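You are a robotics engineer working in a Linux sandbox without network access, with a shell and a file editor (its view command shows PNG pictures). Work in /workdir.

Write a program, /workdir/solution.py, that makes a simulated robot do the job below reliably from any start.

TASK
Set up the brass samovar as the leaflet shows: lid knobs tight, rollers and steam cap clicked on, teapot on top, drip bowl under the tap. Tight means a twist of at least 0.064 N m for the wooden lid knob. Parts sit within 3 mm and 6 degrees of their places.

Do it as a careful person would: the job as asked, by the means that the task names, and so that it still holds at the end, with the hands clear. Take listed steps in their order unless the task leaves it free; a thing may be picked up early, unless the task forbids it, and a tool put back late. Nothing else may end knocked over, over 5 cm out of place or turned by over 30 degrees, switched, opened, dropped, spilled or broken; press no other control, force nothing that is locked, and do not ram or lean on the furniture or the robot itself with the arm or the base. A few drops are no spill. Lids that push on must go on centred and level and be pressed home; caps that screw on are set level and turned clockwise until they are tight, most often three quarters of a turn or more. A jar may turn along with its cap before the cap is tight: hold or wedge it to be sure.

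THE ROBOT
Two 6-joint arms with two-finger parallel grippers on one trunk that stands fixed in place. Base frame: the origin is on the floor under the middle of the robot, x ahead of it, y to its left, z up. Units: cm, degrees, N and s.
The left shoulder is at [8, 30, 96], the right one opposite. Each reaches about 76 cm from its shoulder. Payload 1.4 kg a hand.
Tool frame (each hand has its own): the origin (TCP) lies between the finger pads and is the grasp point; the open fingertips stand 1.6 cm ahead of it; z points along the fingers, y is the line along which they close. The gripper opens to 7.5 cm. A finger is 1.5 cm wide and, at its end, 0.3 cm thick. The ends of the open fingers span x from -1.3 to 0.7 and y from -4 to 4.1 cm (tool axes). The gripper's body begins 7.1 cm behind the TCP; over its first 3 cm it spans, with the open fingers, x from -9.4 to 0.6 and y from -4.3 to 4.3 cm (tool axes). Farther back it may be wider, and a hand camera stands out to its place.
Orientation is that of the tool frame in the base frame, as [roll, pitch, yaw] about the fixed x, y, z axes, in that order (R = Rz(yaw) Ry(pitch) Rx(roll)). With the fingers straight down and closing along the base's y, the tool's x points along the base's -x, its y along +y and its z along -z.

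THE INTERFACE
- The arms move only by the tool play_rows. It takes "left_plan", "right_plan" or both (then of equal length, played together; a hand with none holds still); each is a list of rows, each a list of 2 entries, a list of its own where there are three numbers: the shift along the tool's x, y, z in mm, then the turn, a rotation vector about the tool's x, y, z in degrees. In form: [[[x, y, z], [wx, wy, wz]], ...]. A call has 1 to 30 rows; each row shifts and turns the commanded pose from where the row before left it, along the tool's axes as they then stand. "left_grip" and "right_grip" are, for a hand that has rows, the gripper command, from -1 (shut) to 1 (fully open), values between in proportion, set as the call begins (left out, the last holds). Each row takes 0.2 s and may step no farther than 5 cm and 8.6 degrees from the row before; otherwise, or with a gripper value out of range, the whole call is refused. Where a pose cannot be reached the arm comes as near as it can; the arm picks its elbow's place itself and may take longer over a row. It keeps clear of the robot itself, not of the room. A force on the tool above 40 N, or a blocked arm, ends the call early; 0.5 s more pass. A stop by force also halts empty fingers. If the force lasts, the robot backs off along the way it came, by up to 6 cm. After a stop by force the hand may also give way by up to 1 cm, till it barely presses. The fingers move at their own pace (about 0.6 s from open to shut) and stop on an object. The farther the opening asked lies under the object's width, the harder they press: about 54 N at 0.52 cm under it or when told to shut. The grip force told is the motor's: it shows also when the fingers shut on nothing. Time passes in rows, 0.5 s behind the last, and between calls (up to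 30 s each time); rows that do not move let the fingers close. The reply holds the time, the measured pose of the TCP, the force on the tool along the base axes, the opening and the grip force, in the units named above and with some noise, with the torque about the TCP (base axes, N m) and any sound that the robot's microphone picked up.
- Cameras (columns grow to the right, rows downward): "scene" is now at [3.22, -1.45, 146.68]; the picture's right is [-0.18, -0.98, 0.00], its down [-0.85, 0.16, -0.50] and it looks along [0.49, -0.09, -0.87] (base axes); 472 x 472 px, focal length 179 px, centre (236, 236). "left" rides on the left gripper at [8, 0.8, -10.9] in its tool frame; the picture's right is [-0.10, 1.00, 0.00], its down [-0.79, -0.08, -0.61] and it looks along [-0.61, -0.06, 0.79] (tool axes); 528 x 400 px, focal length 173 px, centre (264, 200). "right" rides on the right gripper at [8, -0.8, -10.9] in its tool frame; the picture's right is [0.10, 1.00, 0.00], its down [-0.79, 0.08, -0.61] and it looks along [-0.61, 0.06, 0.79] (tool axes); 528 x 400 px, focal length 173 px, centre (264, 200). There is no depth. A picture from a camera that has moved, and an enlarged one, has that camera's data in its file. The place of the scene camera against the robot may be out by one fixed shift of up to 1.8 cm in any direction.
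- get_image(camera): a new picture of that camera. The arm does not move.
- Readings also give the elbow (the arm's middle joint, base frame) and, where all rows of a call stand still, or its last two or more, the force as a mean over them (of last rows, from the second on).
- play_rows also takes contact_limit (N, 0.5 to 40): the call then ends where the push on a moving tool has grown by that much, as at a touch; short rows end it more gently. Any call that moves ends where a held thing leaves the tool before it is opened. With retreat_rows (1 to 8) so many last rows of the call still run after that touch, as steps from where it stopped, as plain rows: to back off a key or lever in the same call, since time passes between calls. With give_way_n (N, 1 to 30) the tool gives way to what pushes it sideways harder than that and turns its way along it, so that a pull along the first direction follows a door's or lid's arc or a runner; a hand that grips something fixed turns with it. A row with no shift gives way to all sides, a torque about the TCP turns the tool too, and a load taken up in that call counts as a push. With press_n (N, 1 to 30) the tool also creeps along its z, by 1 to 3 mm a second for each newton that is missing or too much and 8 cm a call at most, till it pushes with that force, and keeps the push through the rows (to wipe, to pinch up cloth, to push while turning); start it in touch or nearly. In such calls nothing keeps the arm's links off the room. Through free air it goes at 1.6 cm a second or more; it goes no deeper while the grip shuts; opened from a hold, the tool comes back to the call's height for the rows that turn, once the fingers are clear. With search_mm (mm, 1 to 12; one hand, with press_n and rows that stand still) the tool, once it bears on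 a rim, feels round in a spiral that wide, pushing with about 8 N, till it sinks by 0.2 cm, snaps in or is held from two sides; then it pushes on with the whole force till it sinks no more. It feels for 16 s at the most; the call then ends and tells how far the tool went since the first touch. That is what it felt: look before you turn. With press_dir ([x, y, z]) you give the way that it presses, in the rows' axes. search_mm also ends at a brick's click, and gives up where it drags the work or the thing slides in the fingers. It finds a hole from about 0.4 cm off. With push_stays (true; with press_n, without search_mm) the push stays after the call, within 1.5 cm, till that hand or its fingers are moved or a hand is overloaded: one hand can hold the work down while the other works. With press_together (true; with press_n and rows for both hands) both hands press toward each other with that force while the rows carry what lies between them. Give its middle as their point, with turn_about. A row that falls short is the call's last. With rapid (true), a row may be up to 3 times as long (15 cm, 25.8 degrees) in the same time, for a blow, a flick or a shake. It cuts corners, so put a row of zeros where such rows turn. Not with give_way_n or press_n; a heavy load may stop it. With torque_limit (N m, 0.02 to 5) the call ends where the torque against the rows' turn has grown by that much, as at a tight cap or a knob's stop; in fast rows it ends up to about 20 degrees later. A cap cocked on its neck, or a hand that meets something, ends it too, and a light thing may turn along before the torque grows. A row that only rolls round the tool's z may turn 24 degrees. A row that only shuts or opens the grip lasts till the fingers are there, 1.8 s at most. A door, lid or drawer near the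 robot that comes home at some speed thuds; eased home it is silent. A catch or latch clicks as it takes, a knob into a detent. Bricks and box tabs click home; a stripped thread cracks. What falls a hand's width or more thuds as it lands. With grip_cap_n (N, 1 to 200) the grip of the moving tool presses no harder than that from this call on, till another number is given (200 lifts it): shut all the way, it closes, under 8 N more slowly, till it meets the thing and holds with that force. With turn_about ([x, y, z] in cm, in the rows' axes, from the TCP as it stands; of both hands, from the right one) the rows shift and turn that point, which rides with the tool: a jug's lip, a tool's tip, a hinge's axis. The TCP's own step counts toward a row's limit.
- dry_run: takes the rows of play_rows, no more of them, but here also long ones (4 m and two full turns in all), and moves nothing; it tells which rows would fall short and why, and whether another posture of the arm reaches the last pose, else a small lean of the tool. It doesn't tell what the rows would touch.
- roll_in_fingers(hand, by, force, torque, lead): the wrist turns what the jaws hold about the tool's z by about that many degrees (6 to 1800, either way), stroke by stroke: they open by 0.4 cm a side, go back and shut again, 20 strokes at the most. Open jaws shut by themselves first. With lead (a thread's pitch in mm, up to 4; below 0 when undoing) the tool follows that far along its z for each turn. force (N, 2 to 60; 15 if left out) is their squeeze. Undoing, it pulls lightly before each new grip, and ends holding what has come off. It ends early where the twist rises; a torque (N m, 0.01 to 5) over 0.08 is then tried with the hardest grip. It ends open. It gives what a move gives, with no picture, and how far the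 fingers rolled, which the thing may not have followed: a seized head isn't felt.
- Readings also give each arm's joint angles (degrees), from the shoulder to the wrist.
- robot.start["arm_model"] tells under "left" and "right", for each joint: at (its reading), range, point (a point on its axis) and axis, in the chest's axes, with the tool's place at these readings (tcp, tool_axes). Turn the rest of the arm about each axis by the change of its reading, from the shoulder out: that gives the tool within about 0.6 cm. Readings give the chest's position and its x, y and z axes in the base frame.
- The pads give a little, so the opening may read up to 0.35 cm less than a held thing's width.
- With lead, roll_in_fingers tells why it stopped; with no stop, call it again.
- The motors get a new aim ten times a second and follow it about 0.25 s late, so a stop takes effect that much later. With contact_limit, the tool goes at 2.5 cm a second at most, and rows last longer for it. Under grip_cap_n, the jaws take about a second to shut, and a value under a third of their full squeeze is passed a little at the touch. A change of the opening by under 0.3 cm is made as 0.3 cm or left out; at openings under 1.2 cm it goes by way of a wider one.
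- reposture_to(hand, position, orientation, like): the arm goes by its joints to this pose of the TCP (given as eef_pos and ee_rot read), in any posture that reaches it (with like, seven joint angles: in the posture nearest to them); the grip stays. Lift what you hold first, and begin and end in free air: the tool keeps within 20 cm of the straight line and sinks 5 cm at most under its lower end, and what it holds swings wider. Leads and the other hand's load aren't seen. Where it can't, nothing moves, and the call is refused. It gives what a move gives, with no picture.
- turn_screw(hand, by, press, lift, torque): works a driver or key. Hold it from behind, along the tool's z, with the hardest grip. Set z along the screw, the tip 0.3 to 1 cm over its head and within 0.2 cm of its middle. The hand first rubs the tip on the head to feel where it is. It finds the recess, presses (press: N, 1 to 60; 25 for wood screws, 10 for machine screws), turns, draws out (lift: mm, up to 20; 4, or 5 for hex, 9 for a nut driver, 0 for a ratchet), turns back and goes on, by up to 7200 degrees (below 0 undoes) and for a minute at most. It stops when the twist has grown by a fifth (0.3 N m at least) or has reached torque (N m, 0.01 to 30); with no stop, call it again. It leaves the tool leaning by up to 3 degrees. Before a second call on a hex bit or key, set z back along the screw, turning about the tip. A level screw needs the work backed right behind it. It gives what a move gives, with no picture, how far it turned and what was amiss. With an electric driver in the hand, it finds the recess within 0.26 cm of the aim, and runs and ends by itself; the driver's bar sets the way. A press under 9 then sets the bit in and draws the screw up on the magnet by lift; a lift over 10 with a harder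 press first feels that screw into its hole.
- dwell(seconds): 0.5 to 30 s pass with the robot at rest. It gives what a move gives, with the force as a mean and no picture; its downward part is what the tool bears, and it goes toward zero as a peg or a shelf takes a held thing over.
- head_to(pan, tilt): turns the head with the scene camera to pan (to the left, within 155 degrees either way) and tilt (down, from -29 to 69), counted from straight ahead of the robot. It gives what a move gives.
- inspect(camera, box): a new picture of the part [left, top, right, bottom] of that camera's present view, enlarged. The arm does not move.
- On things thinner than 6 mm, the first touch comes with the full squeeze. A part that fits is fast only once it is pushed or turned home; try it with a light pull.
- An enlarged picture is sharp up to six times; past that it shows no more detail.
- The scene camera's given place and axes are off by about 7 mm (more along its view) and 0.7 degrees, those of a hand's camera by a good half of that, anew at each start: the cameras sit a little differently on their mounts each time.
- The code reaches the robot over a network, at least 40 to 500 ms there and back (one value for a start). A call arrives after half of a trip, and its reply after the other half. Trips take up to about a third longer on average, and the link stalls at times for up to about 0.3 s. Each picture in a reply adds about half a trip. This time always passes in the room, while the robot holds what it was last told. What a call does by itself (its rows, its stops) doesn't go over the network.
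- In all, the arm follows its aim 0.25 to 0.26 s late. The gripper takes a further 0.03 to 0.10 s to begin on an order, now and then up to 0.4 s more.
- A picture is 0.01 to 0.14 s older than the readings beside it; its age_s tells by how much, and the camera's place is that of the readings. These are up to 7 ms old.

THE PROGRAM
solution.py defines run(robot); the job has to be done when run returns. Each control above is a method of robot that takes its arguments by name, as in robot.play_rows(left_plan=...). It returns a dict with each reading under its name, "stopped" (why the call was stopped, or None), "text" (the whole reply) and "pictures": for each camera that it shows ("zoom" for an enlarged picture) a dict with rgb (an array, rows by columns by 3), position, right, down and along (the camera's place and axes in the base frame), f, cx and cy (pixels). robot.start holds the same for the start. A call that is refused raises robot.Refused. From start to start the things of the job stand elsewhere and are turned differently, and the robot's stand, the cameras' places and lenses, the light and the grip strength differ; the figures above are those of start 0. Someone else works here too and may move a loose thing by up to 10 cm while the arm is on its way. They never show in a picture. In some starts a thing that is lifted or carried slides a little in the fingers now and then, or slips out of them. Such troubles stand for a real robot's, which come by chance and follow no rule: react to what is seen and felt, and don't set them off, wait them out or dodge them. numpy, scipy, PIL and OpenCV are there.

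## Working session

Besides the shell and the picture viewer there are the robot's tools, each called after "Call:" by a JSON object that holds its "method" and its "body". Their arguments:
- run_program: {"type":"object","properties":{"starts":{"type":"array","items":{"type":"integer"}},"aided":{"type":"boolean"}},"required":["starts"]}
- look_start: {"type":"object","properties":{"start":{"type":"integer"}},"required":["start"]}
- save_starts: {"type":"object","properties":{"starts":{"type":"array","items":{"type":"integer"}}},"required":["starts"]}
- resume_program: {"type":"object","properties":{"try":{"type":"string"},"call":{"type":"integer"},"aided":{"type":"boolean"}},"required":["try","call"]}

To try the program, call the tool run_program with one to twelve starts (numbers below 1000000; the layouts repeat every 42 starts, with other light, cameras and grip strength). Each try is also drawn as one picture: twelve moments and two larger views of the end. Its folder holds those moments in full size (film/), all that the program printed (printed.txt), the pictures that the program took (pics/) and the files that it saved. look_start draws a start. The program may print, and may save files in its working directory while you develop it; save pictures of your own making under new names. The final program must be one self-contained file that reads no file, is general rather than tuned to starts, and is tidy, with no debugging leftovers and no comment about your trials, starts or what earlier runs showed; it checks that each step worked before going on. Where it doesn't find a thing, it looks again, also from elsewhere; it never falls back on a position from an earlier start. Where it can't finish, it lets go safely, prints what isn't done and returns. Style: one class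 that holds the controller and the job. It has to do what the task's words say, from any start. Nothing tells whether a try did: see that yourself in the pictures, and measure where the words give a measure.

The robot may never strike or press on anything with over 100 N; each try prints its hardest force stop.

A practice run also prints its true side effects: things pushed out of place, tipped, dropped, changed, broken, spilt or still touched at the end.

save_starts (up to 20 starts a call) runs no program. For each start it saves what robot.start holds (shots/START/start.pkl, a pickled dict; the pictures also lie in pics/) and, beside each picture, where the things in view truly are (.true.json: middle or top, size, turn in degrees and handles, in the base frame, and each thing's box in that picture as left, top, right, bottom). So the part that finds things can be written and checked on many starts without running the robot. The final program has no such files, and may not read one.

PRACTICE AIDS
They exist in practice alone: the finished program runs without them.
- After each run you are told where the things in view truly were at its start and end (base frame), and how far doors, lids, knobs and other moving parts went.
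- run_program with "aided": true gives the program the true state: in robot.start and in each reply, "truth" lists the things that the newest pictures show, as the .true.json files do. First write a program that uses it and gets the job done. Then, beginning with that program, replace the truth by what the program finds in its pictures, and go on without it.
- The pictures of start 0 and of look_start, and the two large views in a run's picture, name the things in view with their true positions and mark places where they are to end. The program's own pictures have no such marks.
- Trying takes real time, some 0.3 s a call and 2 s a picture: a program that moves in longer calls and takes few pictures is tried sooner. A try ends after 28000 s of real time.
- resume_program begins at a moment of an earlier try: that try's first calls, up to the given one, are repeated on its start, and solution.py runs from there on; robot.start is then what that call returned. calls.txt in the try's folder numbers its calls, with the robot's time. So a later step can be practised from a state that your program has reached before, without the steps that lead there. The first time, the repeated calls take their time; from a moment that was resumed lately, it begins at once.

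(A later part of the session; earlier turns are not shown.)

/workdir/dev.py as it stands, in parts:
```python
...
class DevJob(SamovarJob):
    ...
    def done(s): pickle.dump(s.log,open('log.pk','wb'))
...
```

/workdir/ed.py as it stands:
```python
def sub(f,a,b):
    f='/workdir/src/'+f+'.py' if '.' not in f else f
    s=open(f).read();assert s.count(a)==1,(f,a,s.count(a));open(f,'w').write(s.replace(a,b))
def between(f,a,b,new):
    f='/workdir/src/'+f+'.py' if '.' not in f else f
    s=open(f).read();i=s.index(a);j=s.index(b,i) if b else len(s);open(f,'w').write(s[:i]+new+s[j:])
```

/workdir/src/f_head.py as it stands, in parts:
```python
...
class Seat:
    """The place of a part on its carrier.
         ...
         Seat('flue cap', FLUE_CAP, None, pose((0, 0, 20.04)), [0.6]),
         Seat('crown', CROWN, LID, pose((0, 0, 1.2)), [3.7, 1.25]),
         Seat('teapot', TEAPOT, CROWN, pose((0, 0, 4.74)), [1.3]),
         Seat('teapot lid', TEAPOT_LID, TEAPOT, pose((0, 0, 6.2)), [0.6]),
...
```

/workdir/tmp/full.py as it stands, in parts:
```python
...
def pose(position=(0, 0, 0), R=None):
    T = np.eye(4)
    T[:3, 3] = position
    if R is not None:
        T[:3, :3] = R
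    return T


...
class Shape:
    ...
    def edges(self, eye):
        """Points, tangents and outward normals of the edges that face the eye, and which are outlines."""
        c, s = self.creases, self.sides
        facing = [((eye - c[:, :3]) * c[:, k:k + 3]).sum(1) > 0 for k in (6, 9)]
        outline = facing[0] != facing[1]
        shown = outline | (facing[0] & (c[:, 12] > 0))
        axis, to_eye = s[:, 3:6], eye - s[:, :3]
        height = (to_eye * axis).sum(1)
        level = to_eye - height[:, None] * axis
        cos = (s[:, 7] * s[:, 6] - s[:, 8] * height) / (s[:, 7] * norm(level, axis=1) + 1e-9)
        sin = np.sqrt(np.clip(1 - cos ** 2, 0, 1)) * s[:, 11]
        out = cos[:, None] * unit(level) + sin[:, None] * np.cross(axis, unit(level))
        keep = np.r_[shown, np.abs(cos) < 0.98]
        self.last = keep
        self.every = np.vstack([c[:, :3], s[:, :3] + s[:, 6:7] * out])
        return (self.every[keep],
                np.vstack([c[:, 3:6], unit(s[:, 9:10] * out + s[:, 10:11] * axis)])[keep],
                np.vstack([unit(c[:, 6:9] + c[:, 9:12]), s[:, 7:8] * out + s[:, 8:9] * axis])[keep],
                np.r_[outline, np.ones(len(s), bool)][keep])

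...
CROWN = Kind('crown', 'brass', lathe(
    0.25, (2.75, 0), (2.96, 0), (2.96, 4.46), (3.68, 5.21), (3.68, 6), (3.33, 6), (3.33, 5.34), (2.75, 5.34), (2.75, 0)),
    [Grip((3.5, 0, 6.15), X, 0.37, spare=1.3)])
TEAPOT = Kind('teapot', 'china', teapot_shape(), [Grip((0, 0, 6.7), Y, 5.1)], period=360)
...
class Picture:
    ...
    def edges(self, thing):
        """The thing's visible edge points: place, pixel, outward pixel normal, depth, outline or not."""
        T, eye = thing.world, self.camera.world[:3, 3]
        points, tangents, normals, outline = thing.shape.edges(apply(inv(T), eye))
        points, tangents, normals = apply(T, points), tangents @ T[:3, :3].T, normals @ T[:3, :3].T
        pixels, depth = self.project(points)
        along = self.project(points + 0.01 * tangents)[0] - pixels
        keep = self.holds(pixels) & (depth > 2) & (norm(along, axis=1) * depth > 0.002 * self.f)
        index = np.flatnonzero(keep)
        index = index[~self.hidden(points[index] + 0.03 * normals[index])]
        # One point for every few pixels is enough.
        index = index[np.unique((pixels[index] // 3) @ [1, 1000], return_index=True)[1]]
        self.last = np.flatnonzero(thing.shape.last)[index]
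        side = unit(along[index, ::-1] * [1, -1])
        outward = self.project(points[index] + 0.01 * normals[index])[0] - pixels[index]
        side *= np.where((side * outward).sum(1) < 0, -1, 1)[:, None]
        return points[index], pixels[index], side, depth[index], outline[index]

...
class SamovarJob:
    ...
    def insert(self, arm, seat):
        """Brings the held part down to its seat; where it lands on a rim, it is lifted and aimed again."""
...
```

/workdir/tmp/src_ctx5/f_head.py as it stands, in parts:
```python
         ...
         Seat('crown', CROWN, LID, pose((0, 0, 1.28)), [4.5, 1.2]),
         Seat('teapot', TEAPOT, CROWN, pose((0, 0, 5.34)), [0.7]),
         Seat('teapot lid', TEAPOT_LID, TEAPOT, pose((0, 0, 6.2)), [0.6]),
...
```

```bash
cd /workdir; cat src/i_plan.py src/j_look.py
```

```text
    # ------------------------------------------------------------ planning

    def obstacles(self, but=None):
        """A search tree over the surfaces of all that stands on the table."""
        things = [self.samovar, self.leaflet] + [part for part in self.parts if part is not but and not part.held]
        stand = apply(self.boards[0].T, CUTTING_BOARD.surface[CUTTING_BOARD.surface[:, 2] > 1])
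        return cKDTree(np.vstack([apply(thing.world, thing.shape.surface) for thing in things] + [stand]))

    def gaps(self, points, radii, tree):
        """How far spheres are from the things, the furniture and the robot's trunk (2 cm at most)."""
        length, half = TABLE_SIZE[0], TABLE_SIZE[1] / 2
        local = apply(inv(self.table.T), points)
        local[..., 1] = abs(local[..., 1])
        gaps = [box_distance(local, (0, 0, -60), (length, half, 0)), box_distance(local, (0, half + 6, -60), (length, 200, 28)),
                box_distance(points, (-8, -42, 0), (16.5, 42, 89.5)), box_distance(points, (-12, -8, 0), (6, 8, 160))]
        gaps += [box_distance(apply(inv(board.T), points), (*-BOARD_HALF, -9), (*BOARD_HALF, 1)) for board in self.boards]
        gaps = np.min(gaps, 0)
        for chosen in (radii < 1.1, radii >= 1.1):
            if chosen.any():
                found = tree.query(points[:, chosen], distance_upper_bound=radii[chosen].max() + 2)[0]
                gaps[:, chosen] = np.minimum(gaps[:, chosen], found)
        return np.minimum(gaps - radii, 2)

    def clearance(self, arm, q, width, tree):
        """The least gap at each posture: of the fingers, and of the rest of the arm."""
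        gaps, count = self.gaps(*arm.spheres(q, width), tree), 2 * len(arm.FINGER_SPHERES)
        return gaps[:, :count].min(1), gaps[:, count:].min(1)

    def apart(self, arm, q):
        """How far the arm keeps from the other at each posture, beyond what the robot itself asks for."""
        other, thinned = self.other(arm), np.r_[0:2 * len(arm.FINGER_SPHERES):4, 2 * len(arm.FINGER_SPHERES) - 1, -29:0]
        (points, radii), (centres, sizes) = arm.spheres(q, arm.width), other.spheres(other.q[None], other.width)
        gaps = norm(points[:, thinned, None] - centres[0, thinned], axis=-1) - sizes[thinned] - radii[thinned, None]
        return gaps.min((1, 2)) - 2

    def path_clearance(self, arm, path, tree):
        """The least gap at each posture, of the arm and what it holds."""
        gaps = *self.clearance(arm, path, arm.width, tree), self.apart(arm, path)
        if arm.held:
            surface, T = arm.held.shape.surface, arm.place(path) @ arm.held.T
            points = surface[::len(surface) // 100 + 1] @ T[:, :3, :3].swapaxes(1, 2) + T[:, None, :3, 3]
            gaps += (self.gaps(points, np.zeros(points.shape[1]), tree).min(1),)
        return np.min(gaps, 0)

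    def route(self, arm, goal):
        """The corners of a clear way to the goal's joint angles, as low as may be."""
        tree, ends = self.obstacles(), np.array([arm.q, goal])
        tools, near = arm.place(ends), self.path_clearance(arm, ends, tree)

        def clear(a, b):
            path = np.linspace(a, b, int(abs(b - a).max() / 1.5) + 3)
            away = abs(path[:, None] - ends).max(-1)
            return (self.path_clearance(arm, path, tree) >= np.minimum((near - 0.3 + away / 12).min(1), 1.7)).all()

        if clear(*ends):
            return [goal]
        for k in range(1200):
            spread = 6 + k / 25
            vias = np.array([ends[0] + (ends[1] - ends[0]) * share for share in np.sort(RANDOM.random(1 + k % 2))])
            if k % 4 == 3:
                vias = ends
            moves = RANDOM.normal(size=(len(vias), 3)) * spread / 3 + Z * spread * RANDOM.random()
            vias = arm.reach(np.array([shifted(T, move) for T, move in zip(arm.place(vias), moves)]))
            corners = [ends[0], *vias, goal]
            if arm.room(vias).min() > 3 and all(clear(a, b) for a, b in zip(corners, corners[1:])):
                return corners[1:]
        raise Failed(f'no clear way for the {arm.name} arm')

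    def reach_costs(self, arm, tools, widths, offsets, tree, leeway=0.0):
        """The cost of bringing the tool to each of the poses by way of the offsets; infinite where it can't."""
        q = np.array([arm.reach(shifted(tools, offset)) for offset in [np.zeros(3), *offsets]])
        room = arm.room(q).min(0)
        stretch = np.maximum(1.5 - np.nan_to_num(q[0, :, 2]) / 32, 0)
        costs = np.where(room > 3, 2 * np.maximum(1 - room / 16, 0) ** 2 + 2 * stretch ** 2, np.inf)
        for k, posture in enumerate(q):
            left = np.isfinite(costs)
            if left.any():
                fingers, rest = self.clearance(arm, posture[left], widths[left], tree)
                tight = np.maximum(1 - fingers / 0.5, 0) ** 2 + 2 * np.maximum(1 - rest / 1.2, 0) ** 2
                costs[left] += np.where((fingers > -0.03 - leeway) & (rest > -leeway), tight * (0.2 if k else 1), np.inf)
        return costs

    def hold_costs(self, kind, T, offsets, wanted=True):
        """For each arm and hold of a part at T: the cost, and the tool's pose, of the best of its twins."""
        tools = T @ kind.twins @ kind.tools[:, None]
        surface = apply(T, kind.shape.surface)
        tree = cKDTree(np.vstack([self.scene.data[norm(self.scene.data - T[:3, 3], axis=1) < 35], surface]))
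        widths = np.repeat([grip.opening for grip in kind.grips], len(kind.twins)).reshape(tools.shape[:2])
        costs = np.full((2,) + widths.shape, np.inf)
        for arm, cost, chosen in zip(self.arms, costs, np.broadcast_to(wanted, costs.shape[:2])):
            chosen = chosen[:, None] & (tools[..., 2, 2] < 0.15)
            cost[chosen] = self.reach_costs(arm, tools[chosen], widths[chosen], offsets, tree)
        costs += 0.5 * (1 + tools[..., 2, 2]) + tools[..., 2, 1] ** 2
        return costs.min(2), tools[np.arange(len(tools)), costs.argmin(2)]

    def stops(self, part):
        """Poses on free and level ground where the part may be put down for a new grip."""
        x, y = self.samovar.T[:2, 3]
        spots = np.stack(np.meshgrid(np.arange(26, 54.), y + np.arange(-24, 32.), 0), -1).reshape(-1, 3)
        spots[:, 2], reach = self.floor(spots), part.shape.reach
        foot = 0.75 * reach + 1
        free = self.scene.query(spots + Z)[0] - reach
        good = ((self.floor(spots, foot) == self.floor(spots, -foot)) & (free > 1.2)
                & (apply(inv(self.table.T), spots)[:, 0] > reach + 3))
        chosen = []
        for spot in spots[good][np.argsort((0.04 * norm(spots[:, :2] - [38, 0], axis=1) - np.minimum(free, 5))[good])]:
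            if all(norm(spot - other) > 9 for other in chosen):
                chosen.append(spot)
        rests = [tilt for tilt in part.kind.rests if (part.kind, tilt) not in ((KEY, 0), (KNOB, 180), (STEAM_CAP, 90))]
        return [shifted(part.kind.resting(tilt, yaw), spot) for spot in chosen[:4] for tilt in rests
                for yaw in part.kind.yaws(tilt, 30)]

    def plan(self, part, seat):
        """The next leg of the part's best way to its seat: cost, arm, grip, tool at the start, and the stop or None."""
        kind, lift, self.scene = part.kind, [LIFT * Z], self.obstacles(but=part)
        goal = self.goal(seat)
        start, tools = self.hold_costs(kind, part.T, lift)
        start += [grip.cost for grip in kind.grips]
        end = self.hold_costs(kind, goal, seat.way @ self.samovar.T[:3, :3].T)[0]
        totals, stops = [start + end], [None]
        if totals[0].min() > 3:
            stops += self.stops(part)
            middle = np.array([self.hold_costs(kind, T, lift)[0] for T in stops[1:]]).reshape(-1, *start.shape)
            onward = (middle + end).min((1, 2), initial=np.inf) + 3
            second = (middle + onward[:, None, None]).min(0, initial=np.inf)
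            onward = np.minimum(onward, (middle + second).min((1, 2), initial=np.inf) + 3)
            totals += list(start + middle + onward[:, None, None])
        stop, side, hold = np.unravel_index(np.argmin(totals), np.shape(totals))
        return np.min(totals), self.arms[side], kind.grips[hold], tools[side, hold], stops[stop]

    def stroke(self, knob):
        """The best arm to turn a knob, and the tool's poses along its clockwise stroke, seen from the knob's seat."""
        tree, place, best = self.obstacles(but=knob), pose(self.goal(knob.set)[:3, 3]), (np.inf, None, None)
        outward = unit((knob.middle - knob.parent.middle) * [1, 1, 0])
        for arm, pitch in itertools.product(self.arms, range(30, 75, 5)):
            tools = spins(np.arange(360, 0, -5)) @ TURNING.tool(pitch, 1)
            costs = self.reach_costs(arm, place @ tools, np.full(72, TURNING.opening), [], tree)
            lean, bend = np.nan_to_num(arm.reach(place @ tools)[:, 1:3]).T
            costs += np.maximum(70 - bend, 0) / 20
            for start, length in itertools.product(range(72), (7, 10, 13, 16)):
                steps = np.arange(start, start + length) % 72
                cost = costs[steps].max() + np.ptp(lean[steps]) / 15 + abs(tools[steps, :3, 1] @ outward).min()
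                best = min(best, (cost + pitch / 60 + 30 / length, arm, tools[steps]), key=first)
        if not best[1]:
            raise Failed(f'there is no room to turn the {knob.set.name}')
        return best[1:]

    def carrier(self, seat):
        return next((part for part in self.parts if part.kind is seat.carrier), self.samovar)

    def goal(self, seat):
        T = self.carrier(seat).world @ seat.T
        return pose(T[:3, 3], self.samovar.T[:3, :3]) if seat.kind.period else T

    # ------------------------------------------------------------ looking with the hands

    def picture(self, arm, focus=None, radius=0.0):
        """A new picture from a hand's camera, or the head's if there is no arm; enlarged if there is a focus."""
        name, camera = (arm.name, arm.camera) if arm else ('scene', self.head)
        if focus is None:
            data = self.robot.get_image(camera=name)['pictures'][name]
        else:
            lens = Picture(self.robot.start['pictures'][name], camera)
            pixel, depth = lens.project(focus)
            half = np.clip(radius * lens.f / depth / lens.size[1], 1 / 12, 1 / 2) * lens.size
            pixel = np.clip(pixel, half, lens.size - half)
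            data = self.enlarged(name, np.r_[pixel - half, pixel + half])
        screens = [self.leaflet] + [frame for each in self.arms for frame in (each.hand, *each.fingers)]
        screens += [limb for each in self.arms if each is not arm for limb in each.limbs]
        picture = Picture(data, camera, self.fixtures[:4] + self.parts, screens)
        picture.cast = self.casts.get(camera, picture.cast)
        return picture

    def views(self, focus, radius):
        """Enlarged pictures of a place from the hands that are near and face it."""
        spots = [apply(inv(arm.camera.world), focus) for arm in self.arms]
        return [self.picture(arm, focus, radius) for arm, spot in zip(self.arms, spots)
                if norm(spot) < 40 and (abs(spot[:2]) < spot[2] * np.array([1.3, 1])).all()]

    def calibrate(self, arm):
        """Finds the hand's camera against its own fingers, and then the hand against the table."""
        pictures = []
        for opening, position, lean in ((3.0, (28, 28, 106), 8), (7.5, (30, 16, 102), 22)):
            R = turn(Z * -15 * arm.side) @ turn(Y * (180 - lean))
            self.travel(arm, pose(np.multiply(position, [1, arm.side, 1]), R), opening, 4)
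            pictures.append(self.picture(arm, apply(arm.hand.T, -Z), 4.5))
            pictures[-1].things = [Frame(finger.T, finger.shape, arm.hand) for finger in arm.fingers]
            pictures[-1].screens = []
        given, doubt = arm.camera.T, [0.45, 0.45, 0.45, 0.4, 0.4, 0.4]
        search(pictures, arm.camera, doubt, (0.3, 0.15, 0.08), 1500)
        fit(pictures, {arm.camera: doubt}, (0.1, 0.06, 0.04), {arm.camera: given})
        if np.mean([picture.support(finger)[0] for picture in pictures for finger in picture.things]) < 0.45:
            raise Failed(f'the {arm.name} camera does not show its fingers')
        self.casts[arm.camera] = self.colour_cast(self.register(arm, (1.2, 0.7, 0.4, 0.2)))

    def track_samovar(self):
        """Finds by the head how far the samovar has slid, which it does easily."""
        picture, start = self.picture(None, self.samovar.middle, 15), self.samovar.T
        picture.things, picture.screens = [self.samovar], picture.screens + self.parts
        if picture.support(self.samovar)[1] > 250:
            search([picture], self.samovar, [0.4, 0.4, 0, 0, 0, 1.5], (0.3, 0.15), 600)
            fit([picture], {self.samovar: [0.3, 0.3, 0, 0, 0, 1]}, (0.15, 0.1, 0.06), {self.samovar: start})
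            if picture.support(self.samovar)[0] < 0.35:
                self.samovar.T = start
                raise Failed('the samovar is not where it was')

    def register(self, arm, slacks=(0.4, 0.2)):
        """Learns where the hand truly is from its whole picture, and returns that."""
        picture = self.picture(arm)
        picture.screens += self.parts + [self.table]
        picture.things = self.fixtures[:3]
        doubt = arm.hand_doubt()
        search([picture], arm.hand, doubt, slacks, 1000 * len(slacks))
        picture.things = self.fixtures[:4]
        if len(slacks) > 2:
            snap([picture], self.table, grid_moves(self.table.T, (14, 0, 0, 0, 0, 0), (0.2, 1, 1, 1, 1, 1)), 0.3)
        fitted = fit([picture], {arm.hand: doubt, self.table: [0.2, 0.1, 0, 0, 0, 0.1]}, (0.3, 0.15, 0.08),
                     {arm.hand: arm.expected})
        arm.learn(fitted[arm.hand])
        return picture

    def viewpoint(self, arm, probes, rises, distances, avoid=None):
        """A clear pose of the tool whose camera sees the probes, from the side of the direction to avoid."""
        n, focus = 1500, probes.mean(0)
        rise, far, below = RANDOM.uniform(*rises, n), RANDOM.uniform(*distances, n), RANDOM.uniform(16, 34, n)
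        azimuth = heading(focus - arm.shoulder) + RANDOM.uniform(-100, 100, n)
        sight = joint(focus, 2, azimuth) @ joint((0, 0, 0), 1, rise) @ pose(R=np.c_[Y, Z, X])
        cameras = sight @ joint((0, 0, 0), 2, RANDOM.uniform(-25, 25, n)) @ joint((0, 0, 0), 0, -below)
        cameras[:, :3, 3] -= far[:, None] * sight[:, :3, 2]
        tools = cameras @ inv(arm.camera.T)
        q = arm.reach(tools)
        costs = far / 25 + norm(q - arm.q, axis=1) / 400
        if avoid is not None:
            costs += 2 * np.sin(np.radians(azimuth - heading(avoid) + 90)) ** 2
        good = np.flatnonzero(arm.room(q) > 6)
        good = good[np.argsort(costs[good])[:300]]
        if len(good):
            good = good[self.path_clearance(arm, q[good], self.obstacles()) > 1.9][:50]
        if not len(good):
            raise Failed(f'the {arm.name} hand finds no place to look from')
        other = self.other(arm)
        screens = [self.samovar, self.leaflet, other.hand, *other.fingers, *other.limbs]
        screens += [part for part in self.parts if part.set or norm(part.middle - focus) > 1]
        for k in good:
            costs[k] += 3 * hidden_by(screens, cameras[k, :3, 3], probes).mean()
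        return tools[good[costs[good].argmin()]]

    def observe(self, pictures, free, slacks=(0.2, 0.1, 0.05), priors=None):
        """Fits the free things and the hands whose cameras took the pictures, and lets the arms learn from it."""
        arms = [arm for arm in self.arms if any(picture.camera is arm.camera for picture in pictures)]
        free = {**free, **{arm.hand: arm.hand_doubt() for arm in arms}}
        if any(picture.camera is self.head for picture in pictures):
            free[self.head] = [0.02, 0.02, 0.02, 0.05, 0.05, 0.02]
        fitted = fit(pictures, free, slacks, priors)
        for arm in arms:
            arm.learn(fitted[arm.hand])
        return fitted

    def recognise(self, pictures, part):
        """Tries every way in which the part may rest near its place, keeps the best, and returns its score."""
        kind, middle = part.kind, part.middle
        spots = middle + 0.2 * (np.stack(np.mgrid[:15, :15, :1], -1).reshape(-1, 3) - [7, 7, 0])
        spots[:, 2] = self.floor(spots)
        views = [picture.cut(middle, kind.shape.reach + 2, [part], 2) for picture in pictures]
        starts = [part.T]
        for tilt in kind.rests:
            found = []
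            for yaw in kind.yaws(tilt, 360 if kind is LID else 15):
                part.T = shifted(kind.resting(tilt, yaw), spots.mean(0))
                found.append((snap(views, part, untwist(np.c_[spots - spots.mean(0), 0 * spots]), 0.12), part.T))
            starts += [T for _, T in sorted(found, key=first, reverse=True)[:3]]
        found = []
        for part.T in starts:
            found.append((self.refine(pictures, part), part.T))
        score, part.T = max(found, key=first)
        return score

    def refute(self, part):
        self.parts.remove(part)
        self.refuted.append(part)
        raise Failed(f'the {part.kind.name} is not where it seemed')

    def examine(self, arm, part):
        """Takes a close look at a loose part from above."""
        self.travel(arm, self.viewpoint(arm, apply(part.T, part.shape.surface[::40]), (40, 60), (19, 25)), pace=4)
        self.register(arm)
        pictures = [self.picture(each, part.middle, part.shape.reach + 2) for each in (arm, None)]
        score = self.recognise(pictures[:1], part)
        if score < 0.3:
            self.refute(part)
        part.examined = True
        return pictures

    def look_at(self, probes, rises, distances):
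        """Takes the nearer hand to look at the probes, and returns its arm."""
        arm = self.arms[int(probes[:, 1].mean() < 0)]
        self.park(self.other(arm))
        self.travel(arm, self.viewpoint(arm, probes, rises, distances), pace=4)
        self.register(arm)
        return arm

    def loose(self, kind):
        """The loose parts of a kind. If none is known, the hands look over the table for one."""
        x, y = self.samovar.T[:2, 3]
        for spot in ((x - 9, y - 28), (x - 9, y + 28), (x - 20, y), (x + 2, y - 15), (x + 2, y + 15), (30, -48), (30, 45), None):
            found = [part for part in self.parts if part.kind is kind and not part.set]
            if found:
                return found
            if spot:
                self.find_parts(self.mosaic(self.look_at(np.array([[*spot, TABLE_HEIGHT + 2]]), (45, 75), (24, 30))))
        raise Failed(f'no {kind.name} is in sight')
```

```bash
cd /workdir; cat src/k_job.py
```

```text
    # ------------------------------------------------------------ handling parts

    def sight(self, arm, part):
        """Fits a loose part and the hand near it to a new picture."""
        picture = self.picture(arm, part.middle, part.shape.reach + 1.5)
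        view, start = picture.cut(part.middle, 2 * part.shape.reach + 3, [part]), part.T
        search([view], part, self.resting_doubt(part, 0.25, 3), (0.15, 0.08), 800)
        if view.score(part) < 0.3 and not self.aloft(part):
            self.recognise([picture], part)
            start = part.T
        self.observe([picture], {part: self.resting_doubt(part, 0.3, 4)}, (0.12, 0.08, 0.05), {part: start})
        if view.score(part) < 0.22:
            self.refute(part)
        return picture

    def pick(self, arm, part, grip, tool):
        """Takes a loose part and lifts it."""
        hold, planned = inv(part.T) @ tool, part.T
        self.park(self.other(arm))
        self.travel(arm, shifted(tool, LIFT * Z), grip.opening)
        self.register(arm)
        for height in (2, 0.1):
            self.sight(arm, part)
            if not part.kind.period:
                part.T = min(part.T @ part.kind.twins, key=lambda T: norm(rotvec(T @ inv(planned))))
            if norm(apply(part.T, grip.middle) - apply(planned, grip.middle)) > 1.5 or norm(rotvec(part.T @ inv(planned))) > 20:
                raise Failed(f'the {part.kind.name} has moved')
            self.follow(arm, [arm.reach(shifted(part.T @ hold, height * Z))], 0.8)
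        self.settle(arm, part.T @ hold, within=0.18)
        self.grip(arm, 0)
        if abs(arm.width - grip.width) > 0.5 or arm.width < 0.05:
            self.grip(arm, grip.opening)
            self.parts.remove(part)
            raise Failed(f'the fingers missed the {part.kind.name}')
        part.attach(arm.hand)
        part.T[1, 3] -= apply(part.T, grip.middle)[1]
        part.held, arm.held, arm.load, arm.hold, arm.grasp = True, part, part.kind.weight, grip, part.T
        self.back_off(arm, LIFT * Z)
        self.check_hold(arm)

    def lose(self, arm):
        """Takes note that the held part has slipped out."""
        self.parts.remove(arm.held)
        arm.held, arm.load = None, 0.0

    def hold_doubt(self, arm, scale=1.0):
        """How far a held part's pose may be off: it slides on the pads and swings between them."""
        A = inv(adjoint(arm.held.T)) @ adjoint(pose(Z * arm.hold.depth))
        return A @ np.diag((scale * np.array([0.2, 0.06, 0.2, 3, 5, 3])) ** 2) @ A.T

    def check_hold(self, arm):
        """Sees how the part lies in the fingers."""
        part, found = arm.held, []
        if arm.width < 0.05:
            self.lose(arm)
            raise Failed(f'the {part.kind.name} has slipped out')
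        view = self.picture(arm, part.middle, part.shape.reach + 1).cut(part.middle, 2 * part.shape.reach + 3, [part])
        for scale in (1, 2.5):
            part.T = arm.grasp
            search([view], part, self.hold_doubt(arm, scale), (0.2, 0.12, 0.06), int(1500 * scale))
            fit([view], {part: self.hold_doubt(arm, scale)}, (0.1, 0.05), {part: arm.grasp})
            found.append((view.score(part) - 0.06 * scale, part.T))
            if found[0][0] > 0.35:
                break
        part.T = max(found, key=first)[1]
        return view

    def release(self, arm, *away):
        """Lets go of the held part and backs off."""
        part, arm.load = arm.held, 0.0
        self.bear(arm)
        part.attach(None)
        part.held, arm.held = False, None
        self.grip(arm, arm.hold.opening)
        self.back_off(arm, *away)

    def put_down(self, arm, stop):
        """Stands the held part on the table for a new grip."""
        part = arm.held
        stop = self.best_twin(arm, stop, [LIFT * Z])
        self.travel(arm, shifted(stop, LIFT * Z) @ inv(part.T))
        self.register(arm)
        self.check_hold(arm)
        tip = apply(part.T, part.shape.middle)
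        self.settle(arm, shifted(stop, 0.6 * Z) @ inv(part.T), tip)
        self.lower(arm, shifted(stop, -0.15 * Z) @ inv(part.T), tip)
        self.release(arm, LIFT * Z)
        part.T = shifted(stop, (part.middle - apply(stop, part.shape.middle)) * [1, 1, 0])
        self.sight(arm, part)

    def twin_costs(self, arm, T, offsets):
        """The cost of bringing what the arm holds to each of the poses that look like T."""
        tools = T @ arm.held.kind.twins @ inv(arm.held.T)
        costs = self.reach_costs(arm, tools, np.full(len(tools), arm.hold.opening), offsets, self.obstacles(), 0.3)
        return costs + 0.5 * (1 + tools[:, 2, 2]) + tools[:, 2, 1] ** 2

    def best_twin(self, arm, T, offsets):
        costs = self.twin_costs(arm, T, offsets)
        if not np.isfinite(costs.min()):
            raise Failed(f'the {arm.held.kind.name} lies badly in the fingers')
        return T @ arm.held.kind.twins[costs.argmin()]

    def fetch(self, seat):
        """Brings a part for the seat into a hand that can set it, and returns that arm."""
        for arm in self.arms:
            if arm.held and arm.held.kind is seat.kind:
                return arm
        loose = self.loose(seat.kind)
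        loose = [part for part in loose if self.aloft(part)] or loose
        (cost, arm, grip, tool, stop), part = min(((self.plan(part, seat), part) for part in loose), key=lambda p: p[0][0])
        if not part.examined:
            self.park(self.other(arm))
            self.examine(arm, part)
        for _ in range(4):
            cost, arm, grip, tool, stop = self.plan(part, seat)
            if not np.isfinite(cost):
                break
            self.pick(arm, part, grip, tool)
            if stop is None:
                return arm
            self.put_down(arm, stop)
        raise Failed(f'no grip brings the {seat.name} to its place')

    # ------------------------------------------------------------ setting parts

    def watch(self, arm, seat):
        """Measures the held part against its seat, from its own hand and from the other."""
        part, carrier = arm.held, self.carrier(seat)
        focus = (part.middle + apply(self.goal(seat), part.shape.middle)) / 2
        pictures = self.views(focus, part.shape.reach + 2.5)
        free = {part: self.hold_doubt(arm, 0.7)}
        if carrier is not self.samovar:
            free[carrier] = [0.05, 0.05, 0.03, 0.3, 0.3, 1]
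        self.observe(pictures, free)
        arm.grasp = part.T
        return pictures

    def present(self, arm, seat):
        """Brings the held part before its seat, and the other hand to look on."""
        part, other = arm.held, self.other(arm)
        way = seat.way @ self.samovar.T[:3, :3].T
        goal = self.best_twin(arm, self.goal(seat), way)
        self.travel(arm, shifted(goal, way[0]) @ inv(part.T))
        self.register(arm)
        self.check_hold(arm)
        probes = apply(part.world, part.shape.surface[::20])
        probes = np.vstack([probes, probes - way[0] + seat.rims[-1] / 2 * Z])
        self.travel(other, self.viewpoint(other, probes, (8, 42), (20, 32), part.middle - arm.camera.world[:3, 3]), pace=4)
        self.register(other)
        arm.twin = inv(self.goal(seat)) @ goal
        self.watch(arm, seat)

    def seat_tool(self, arm, seat, height):
        """The tool's pose that holds the part so high over its seat, and the part's lead in the tool's axes."""
        part = arm.held
        return shifted(self.goal(seat) @ arm.twin, height * Z) @ inv(part.T), apply(part.T, part.kind.lead)

    def seat_offset(self, part, seat):
        """How far the part's lead is from its place."""
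        return apply(part.world, part.kind.lead) - apply(self.goal(seat), part.kind.lead)

    def snapped(self):
        return 'snap' in self.heard or 'click' in self.heard

    def enter(self, arm, seat, rim, stray):
        """Aims the held part, off by the stray, and lowers it past a rim; tells whether it went in."""
        kind = seat.kind
        leeway = (10, 2, 0.4) if kind.reversible else (1.2, 1.2, 1.2 if kind.period else 10)
        self.settle(arm, *self.seat_tool(arm, seat, rim + HOVER), 0.35)
        for _ in range(3):
            self.watch(arm, seat)
            tool, tip = self.seat_tool(arm, seat, rim)
            if not self.aim(arm, shifted(tool, stray), tip, leeway):
                break
        height = max(rim - 1, 0)
        self.lower(arm, *self.seat_tool(arm, seat, height))
        return self.snapped() or self.seat_offset(arm.held, seat)[2] < max(height, seat.proud) + 0.25

    def insert(self, arm, seat):
        """Brings the held part down to its seat; where it lands on a rim, it is lifted and aimed again."""
        self.heard = ''
        for offset in seat.way[1:] @ self.samovar.T[:3, :3].T:
            self.follow(arm, [arm.reach(shifted(self.seat_tool(arm, seat, 0)[0], offset))], 1)
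        for rim in seat.rims:
            strays = (0.03 * k * turn(Z * 137 * k)[0] for k in range(8))
            if not any(self.enter(arm, seat, rim, stray) for stray in strays):
                raise Failed(f'the {seat.name} does not go in')
        for push in (2, 4, 6):
            if push == 2 or self.seat_offset(arm.held, seat)[2] > seat.proud + 0.15:
                self.follow(arm, [arm.reach(self.seat_tool(arm, seat, 0)[0])], 0.7, push=-push * Z, lead=0.5, free=False)
        self.bear(arm, -0.5 * Z)
        self.watch(arm, seat)

    def holds_fast(self, arm):
        """Tries the held part with a light pull."""
        height = arm.hand.T[2, 3]
        self.follow(arm, [arm.q - np.eye(6)[1] * 0.9], 0.5, lead=1.3, free=False)
        rise = arm.hand.T[2, 3] - height
        self.follow(arm, [arm.q + np.eye(6)[1] * 1.1 * rise], 0.5, free=False)
        return rise < 0.4

    def click(self, arm, seat):
        """Presses the held part ever harder until it catches. The push leans to the samovar's foot, lest that tip."""
        way = unit((self.samovar.T[:3, 3] - arm.held.middle) * [0.5, 0.5, 1])
        try:
            for push in range(4, 33, 2):
                if not self.snapped():
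                    self.bear(arm, push * way)
        except Failed:
            if not arm.held:
                raise
        self.bear(arm)
        if not self.snapped() and not self.holds_fast(arm):
            raise Failed(f'the {seat.name} does not click')

    def misfit(self, part, seat):
        """How far a part is off its seat: sideways and upward in cm, in tilt and in turn in degrees."""
        goal, kind = self.goal(seat), part.kind
        tilt = angle_between(part.world[:3, 2], goal[:3, 2])
        yaw = wrap(heading((inv(goal) @ part.world)[:3, 0]), kind.period) if kind.period else 0
        shift = part.middle - apply(goal, part.shape.middle)
        return np.array([norm(shift[:2]), abs(shift[2]), min(tilt, 180 - tilt) if kind.reversible else tilt, abs(yaw)])

    def sits(self, part, seat):
        """Looks at a part that has been let go on its seat, and tells whether it sits right."""
        self.track_samovar()
        pictures = self.views(part.middle, part.shape.reach + 2.5) + [self.picture(None, part.middle, part.shape.reach + 2.5)]
        self.observe(pictures, {part: doubt_about(part, [0.15] * 3, [2, 2, 3])})
        seen = max(picture.support(part)[0] for picture in pictures) > 0.25
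        return seen and (self.misfit(part, seat) < seat.limits).all()

    def set_part(self, seat):
        arm = self.fetch(seat)
        part = arm.held
        self.present(arm, seat)
        self.insert(arm, seat)
        if seat.fixing == 'click':
            self.click(arm, seat)
        self.release(arm, *([LIFT * Z] if len(seat.way) == 1 else [2.5 * Z - X, 2.5 * Z - 6 * X]))
        part.attach(self.carrier(seat))
        part.set, part.fast = seat, seat.fixing != 'screw'
        if not self.sits(part, seat) or not part.fast and self.seat_offset(part, seat)[2] < 0.12:
            self.unset(part)

    def unset(self, part):
        name, part.set, part.turned = part.set.name, None, 0
        part.attach(None)
        raise Failed(f'the {name} does not sit right')

    # ------------------------------------------------------------ screwing

    def screw(self, knob):
        """Turns a knob stroke by stroke, and returns how far it has dragged the hand at last.

        It runs down in a light grip, which slips before the samovar would rock; then the grip is firm.
        The joints' friction hides so small a twist as is asked. But a tight knob takes the loose lid along,
        and with it the hand against the arm's springiness; TIGHT_DRAG of that takes well over that twist.
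        """
        (arm, stroke), lid, tip = self.stroke(knob), knob.parent, Z * TURNING.depth
        step, last, drag = len(stroke) // 2, len(stroke) - 1, 0

        def tools(rise=0.0):
            return shifted(stroke, self.goal(knob.set)[:3, 3] + rise * Z)

        def arc(poses):
            return np.array([arm.as_readings(q) for q in arm.reach(poses)])

        self.reach_for_knob(arm, tools()[step])
        for count in range(2200 // (5 * last)):
            firm = knob.turned > THREAD
            if (count % 3 == 0 or firm) and abs(self.lid_turn(lid)) > 15:
                break
            self.drive(arm, arc(tools()[step::-1]))
            self.settle(arm, tools()[0], tip, 0.4)
            self.grip(arm, 0, min(14 + (knob.turned - THREAD) / 80, 20) if firm else 2)
            start, step = apply(arm.hand.T, tip), 0
            poses, onward = tools((start - apply(tools()[0], tip))[2]), unit(np.cross(knob.middle - lid.middle, Z))
            while step < last and drag < TIGHT_DRAG + 0.3:
                if abs(arm.width - TURNING.width) > 0.4:
                    raise Failed(f'the fingers lost the {knob.set.name}')
                steps = np.arange(step, min(step + (last if not firm else 3 if drag < 0.4 else 1), last) + 1)
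                self.drive(arm, arc(poses[steps]), push=-0.5 * Z)
                step, drag = steps[-1], firm * (apply(arm.hand.T, tip) - start) @ onward
            knob.turned += 5 * step
            if drag > 0.45:
                break
            self.grip(arm, TURNING.opening)
        self.let_go_of_knob(arm)
        return drag

    def reach_for_knob(self, arm, tool):
        self.park(self.other(arm))
        self.travel(arm, shifted(tool, 2.5 * Z), TURNING.opening)
        self.register(arm)
        self.settle(arm, shifted(tool, 2 * Z), Z * TURNING.depth, 0.6)
        self.follow(arm, [arm.reach(tool)], 0.8)

    def let_go_of_knob(self, arm):
        self.bear(arm)
        self.grip(arm, TURNING.opening)
        self.back_off(arm, 2.5 * Z - 2 * arm.hand.T[:3, 2])

    def lid_turn(self, lid):
        """Measures by how many degrees the lid has turned from its place, and sees that its knobs are on."""
        self.track_samovar()
        pictures = self.views(lid.middle + Z, 8) + [self.picture(None, lid.middle + Z, 8)]
        for extent in (75, 12):
            snap(pictures, lid, grid_moves(lid.world, (0, 0, 0, 0, 0, extent), np.ones(6)), 0.15)
            self.observe(pictures, {lid: [0.03, 0.03, 0.02, 0.2, 0.2, 2]}, (0.15, 0.07))
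        for knob in [part for part in self.parts if part.parent is lid and part.kind is KNOB]:
            supports = [support for support, count in (picture.support(knob) for picture in pictures) if count > 25]
            if supports and max(supports) < 0.22:
                self.unset(knob)
        return heading(lid.T[:3, 0])

    def straighten(self, knob):
        """Turns the lid back to its place by a knob, with the jaws as a fork. The hand aims the farther the more it trails."""
        lid, tip, play = knob.parent, Z * TURNING.depth, 0.12
        for count in range(7):
            error = self.lid_turn(lid)
            if abs(error) < 2 + 0.3 * count:
                return
            arm, tools = self.stroke(knob)
            tool = shifted(min(tools, key=lambda T: abs(T[:3, 1] @ (knob.middle - lid.middle))), self.goal(knob.set)[:3, 3])
            self.reach_for_knob(arm, tool)
            self.grip(arm, TURNING.width + 2 * play)
            move = apply(turned(np.eye(4), Z * np.clip(-error, -22, 22), lid.middle), knob.middle) - knob.middle
            way, beyond = unit(move), 0.0
            goal = shifted(tool, move + play * way + Z * (arm.hand.T[2, 3] - tool[2, 3]))
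            for _ in range(5):
                self.follow(arm, [arm.reach(shifted(goal, min(beyond, 2.5) * way))], 0.6, free=False)
                left = (apply(goal, tip) - apply(arm.hand.T, tip)) @ way
                if left < 0.07:
                    break
                beyond += 0.9 * left
            lid.T = lid.T @ upright((0, 0, 0), np.clip(-error, -22, 22))
            self.let_go_of_knob(arm)
        raise Failed('the ring lid does not turn to its place')

    def tighten(self, knob):
        """Screws a knob down. It counts as tight once it is seen to have sunk and to have taken the lid along."""
        seat, lid = knob.set, knob.parent
        if abs(self.lid_turn(lid)) > 5:
            self.straighten(knob)
        before = heading(lid.T[:3, 0])
        drag = self.screw(knob)
        knob.T = seat.T
        lid.T = lid.T @ upright((0, 0, 0), -np.degrees(drag / 4.6))
        along = before - self.lid_turn(lid)
        knob.fast = drag > TIGHT_DRAG and along > 6 and self.sits(knob, seat) and self.seat_offset(knob, seat)[2] < 0.17
        knob.T = seat.T
        if not knob.fast:
            raise Failed(f'the {seat.name} is not tight yet')

    def square_key(self, key):
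        """Turns the tap key across the tap where it stands, between flat jaws; it creeps round when the samovar shakes."""
        grip = KEY.grips[0]
        for _ in range(4):
            self.look_at(apply(key.world, key.shape.surface[::20]), (35, 65), (19, 25))
            self.observe(self.views(key.middle, 5), {key: doubt_about(key, [0.05] * 3, [1, 1, 15])}, (0.4, 0.2, 0.1))
            if self.sits(key, key.set):
                return
            self.scene = self.obstacles(but=key)
            costs, tools = self.hold_costs(KEY, self.goal(key.set), [LIFT * Z], [each is grip for each in KEY.grips])
            side, hold = np.unravel_index(costs.argmin(), costs.shape)
            if not np.isfinite(costs.min()) or self.misfit(key, key.set)[:2].max() > 0.4:
                self.unset(key)
            arm, tool = self.arms[side], tools[side, hold]
            self.park(self.other(arm))
            self.travel(arm, shifted(tool, LIFT * Z), grip.opening)
            self.register(arm)
            self.follow(arm, [arm.reach(tool)], 0.8)
            self.settle(arm, tool, within=0.15)
            self.grip(arm, 0, 8)
            self.grip(arm, grip.opening)
            self.back_off(arm, LIFT * Z)
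            key.T = key.set.T
        raise Failed('the tap key does not stand across the tap')

    # ------------------------------------------------------------ the job

    def begin(self):
        """Parks the arms, finds what is on the table and learns the errors of arms and cameras."""
        for arm in self.arms:
            arm.camera.T = inv(arm.links(self.first_readings[arm])[6]) @ camera_pose(self.robot.start['pictures'][arm.name])
            self.resync(arm)
            self.follow(arm, [arm.PARKED], 4, 7.5)
        self.fixtures, self.parts = [], []
        self.take(self.robot.head_to(pan=RANDOM.uniform(-4, 4), tilt=RANDOM.uniform(54, 58)))
        self.head.parent.T = camera_pose(self.robot.get_image(camera='scene')['pictures']['scene'])
        picture = self.mosaic()
        self.find_fixtures(picture)
        for arm in self.arms:
            self.calibrate(arm)
            self.park(arm)
        self.find_parts(picture)

    def seated(self, seat):
        return next((part for part in self.parts if part.set is seat), None)

    def do_step(self, seat):
        """Sets and fixes a part. Once the steps that shake the samovar are over, what they have turned is put right."""
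        if not self.seated(seat):
            self.set_part(seat)
        if not self.seated(seat).fast:
            self.tighten(self.seated(seat))
        if seat.kind in (KNOB, STEAM_CAP):
            self.straighten(self.seated(seat if seat.kind is KNOB else SEATS[4]))
        if seat.kind is STEAM_CAP:
            self.do_step(SEATS[2])
            self.square_key(self.seated(SEATS[2]))

    def check_over(self):
        """Looks once more at the parts that nothing holds or covers, and sets again what has strayed."""
        for seat in SEATS[2], SEATS[10], SEATS[11]:
            self.do_step(seat)
            part = self.seated(seat)
            for arm in self.arms:
                self.park(arm)
            if not self.sits(part, seat):
                if seat.kind is KEY:
                    self.square_key(part)
                    continue
                self.look_at(apply(part.world, part.shape.surface[::20]), (20, 55), (20, 28))
                if not self.sits(part, seat):
                    self.unset(part)

    def clear_hand(self, arm, keep):
        """Frees a hand from whatever it is at. A part that it holds is put down, unless it is to be kept."""
        self.resync(arm)
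        if arm.held and arm.width < 0.05:
            self.lose(arm)
        if not arm.held and arm.width < 6:
            self.grip(arm, arm.width + 1)
        if self.path_clearance(arm, arm.q[None], self.obstacles())[0] < 1:
            self.back_off(arm, LIFT * Z if arm.held else 2.5 * Z - 1.5 * arm.hand.T[:3, 2])
        if arm.held and not keep:
            self.scene = self.obstacles()
            stops = self.stops(arm.held)
            self.put_down(arm, min(stops, key=lambda stop: self.twin_costs(arm, stop, [LIFT * Z]).min()))
        if not arm.held:
            self.park(arm)

    def recover(self, keep):
        """Clears the hands after a step has failed, and looks where things are now."""
        for arm in sorted(self.arms, key=lambda arm: bool(arm.held)):
            self.clear_hand(arm, keep)
        self.track_samovar()
        if not any(arm.held for arm in self.arms):
            self.find_parts(self.mosaic())

    def attempt(self, step, *arguments):
        """Does a step, and tries again where it fails."""
        for count in range(TRIES):
            try:
                if count and self.parts:
                    self.recover(keep=count % 2)
                return step(*arguments)
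            except (Failed, self.robot.Refused) as error:
                trouble = error
                print(f'Trouble: {trouble}.')
        raise Failed(trouble)

    def run(self):
        """Does the job in the leaflet's order, and tells what isn't done."""
        left = [f'set the {seat.name}' for seat in SEATS] + ['check it all over']
        try:
            self.attempt(self.begin)
            for seat in SEATS:
                self.attempt(self.do_step, seat)
                left.pop(0)
            self.attempt(self.check_over)
            print('The samovar is set up.')
        except Failed:
            print(f'Not done: {", ".join(left)}.')
        for arm in self.arms if self.fixtures else ():
            try:
                self.clear_hand(arm, keep=False)
            except (Failed, self.robot.Refused) as trouble:
                print(f'The {arm.name} hand is not clear: {trouble}.')


def run(robot):
    SamovarJob(robot).run()
```

```bash
cd /workdir; nproc; free -g | head -2; python3 - <<'E'
from ed import *
sub('f_head',"Seat('teapot', TEAPOT, CROWN, pose((0, 0, 4.74)), [1.3])","Seat('teapot', TEAPOT, CROWN, pose((0, 0, 5.34)), [0.7])")
sub('f_head',"pose((0, 0, 1.2)), [3.7, 1.25])","pose((0, 0, 1.15)), [3.75, 1.3])")
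sub('b_shape',"""        self.last = keep
        self.every = np.vstack([c[:, :3], s[:, :3] + s[:, 6:7] * out])
        return (self.every[keep],""","""        return (np.vstack([c[:, :3], s[:, :3] + s[:, 6:7] * out])[keep],""")
sub('d_fit',"        self.last = np.flatnonzero(thing.shape.last)[index]\n","")
E
grep -n "last\b\|every" dv.py | head; cat >> dev.py <<'E'
def full(robot,how=None):
    """whole job, log to log.txt, short summary printed"""
    import contextlib
    J=DevJob(robot);t0=time.time()
    with open('log.txt','w',buffering=1) as f,contextlib.redirect_stdout(f):
        try: (how or (lambda J:J.run()))(J)
        except Exception: print('EXC',''.join(traceback.format_exc().splitlines(True)[-12:]).replace('^','').replace('~',''))
    J.done();L=open('log.txt').read().splitlines()
    print(f'calls {J.robot.n} t {J.reply["time_s"]:.0f} real {time.time()-t0:.0f} troubles',sum(l.startswith('Trouble') for l in L),'|',[l for l in L if l.strip()][-1][:150])
E
cat > solution.py <<'E'
import sys;sys.path.insert(0,'/workdir')
from dev import *
def run(robot): full(robot)
E
python3 -c "import dv, dev"; cat dv.py | head -30; ls runs/035_start0 | head -30; cat runs/035_start0/*.json 2>/dev/null | head -c 1500
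```

```text
2
               total        used        free      shared  buff/cache   available
Mem:               3           0           3           0           0           3
"""dev helpers on top of src/*"""
import glob,pickle,os,sys,time
def _load(files):
    for f in files: exec(compile(open(f).read(),f,'exec'),globals())
open('/workdir/tmp/full.py','w').write(''.join(open(f).read() for f in sorted(glob.glob('/workdir/src/*.py')))) if os.getcwd()=='/workdir' else 0
_load(['/workdir/tmp/full.py'])
np.set_printoptions(precision=2,suppress=True,linewidth=170)
from PIL import Image,ImageDraw
def campose(p):
    U,_,Vt=np.linalg.svd(np.c_[p['right'],p['down'],p['along']]);return pose(p['position'],U@Vt)
def overlay(pic,scale=1.5,label='',flip=False,things=None):
    im=cv2.resize(pic.rgb,None,fx=scale,fy=scale,interpolation=cv2.INTER_CUBIC)
    for t in (things or pic.things):
        _,px,n,_,o=pic.edges(t)
        for p,k in zip(px,o):
            cv2.circle(im,tuple(np.round(((p+.5)*scale-.5)*16).astype(int)),14,(0,255,0) if k else (255,0,255),-1,cv2.LINE_AA,4)
    if flip: im=np.ascontiguousarray(im[::-1,::-1])
    cv2.putText(im,label,(3,14),0,.45,(255,255,0),1,cv2.LINE_AA)
    return im
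def sheet(ims,cols,out='/workdir/tmp/a.png'):
    w=max(i.shape[1] for i in ims);h=max(i.shape[0] for i in ims);cols=min(cols,len(ims))
    M=np.zeros((h*((len(ims)+cols-1)//cols),w*cols,3),np.uint8)
    for k,i in enumerate(ims): M[(k//cols)*h:(k//cols)*h+i.shape[0],(k%cols)*w:(k%cols)*w+i.shape[1]]=i
    Image.fromarray(M).save(out)
def ortho(pic,origin,eu,ev,ur,vr,px=700,step=1.0,label=''):
    """picture resampled on the plane origin+u*eu+v*ev with a grid"""
    s=px/max(ur[1]-ur[0],vr[1]-vr[0]);u=np.arange(ur[0],ur[1],1/s);v=np.arange(vr[1],vr[0],-1/s)
    P=np.asarray(origin)+u[None,:,None]*np.asarray(eu)+v[:,None,None]*np.asarray(ev)
    im=cv2.remap(pic.rgb,pic.project(P)[0].astype(np.float32),None,cv2.INTER_CUBIC);g=im.copy()
    for a in np.arange(np.ceil(ur[0]/step),ur[1]/step)*step:
calls.txt
ck_0509.pk
ck_0814.pk
ck_0907.pk
ck_0957.pk
ck_1011.pk
film
film.png
log.pk
pics
printed.txt
screw.txt
solution.py
v0276_sight.jpg
v0278_sight.jpg
v0283_hold.jpg
v0286_hold.jpg
v0290_watch.jpg
v0293_watch.jpg
v0300_watch.jpg
v0307_sits.jpg
v0405_trouble.jpg
v0481_sits.jpg
v0517_sight.jpg
v0519_sight.jpg
v0523_hold.jpg
v0527_hold.jpg
v0535_sight.jpg
v0541_sight.jpg
v0543_sight.jpg
```

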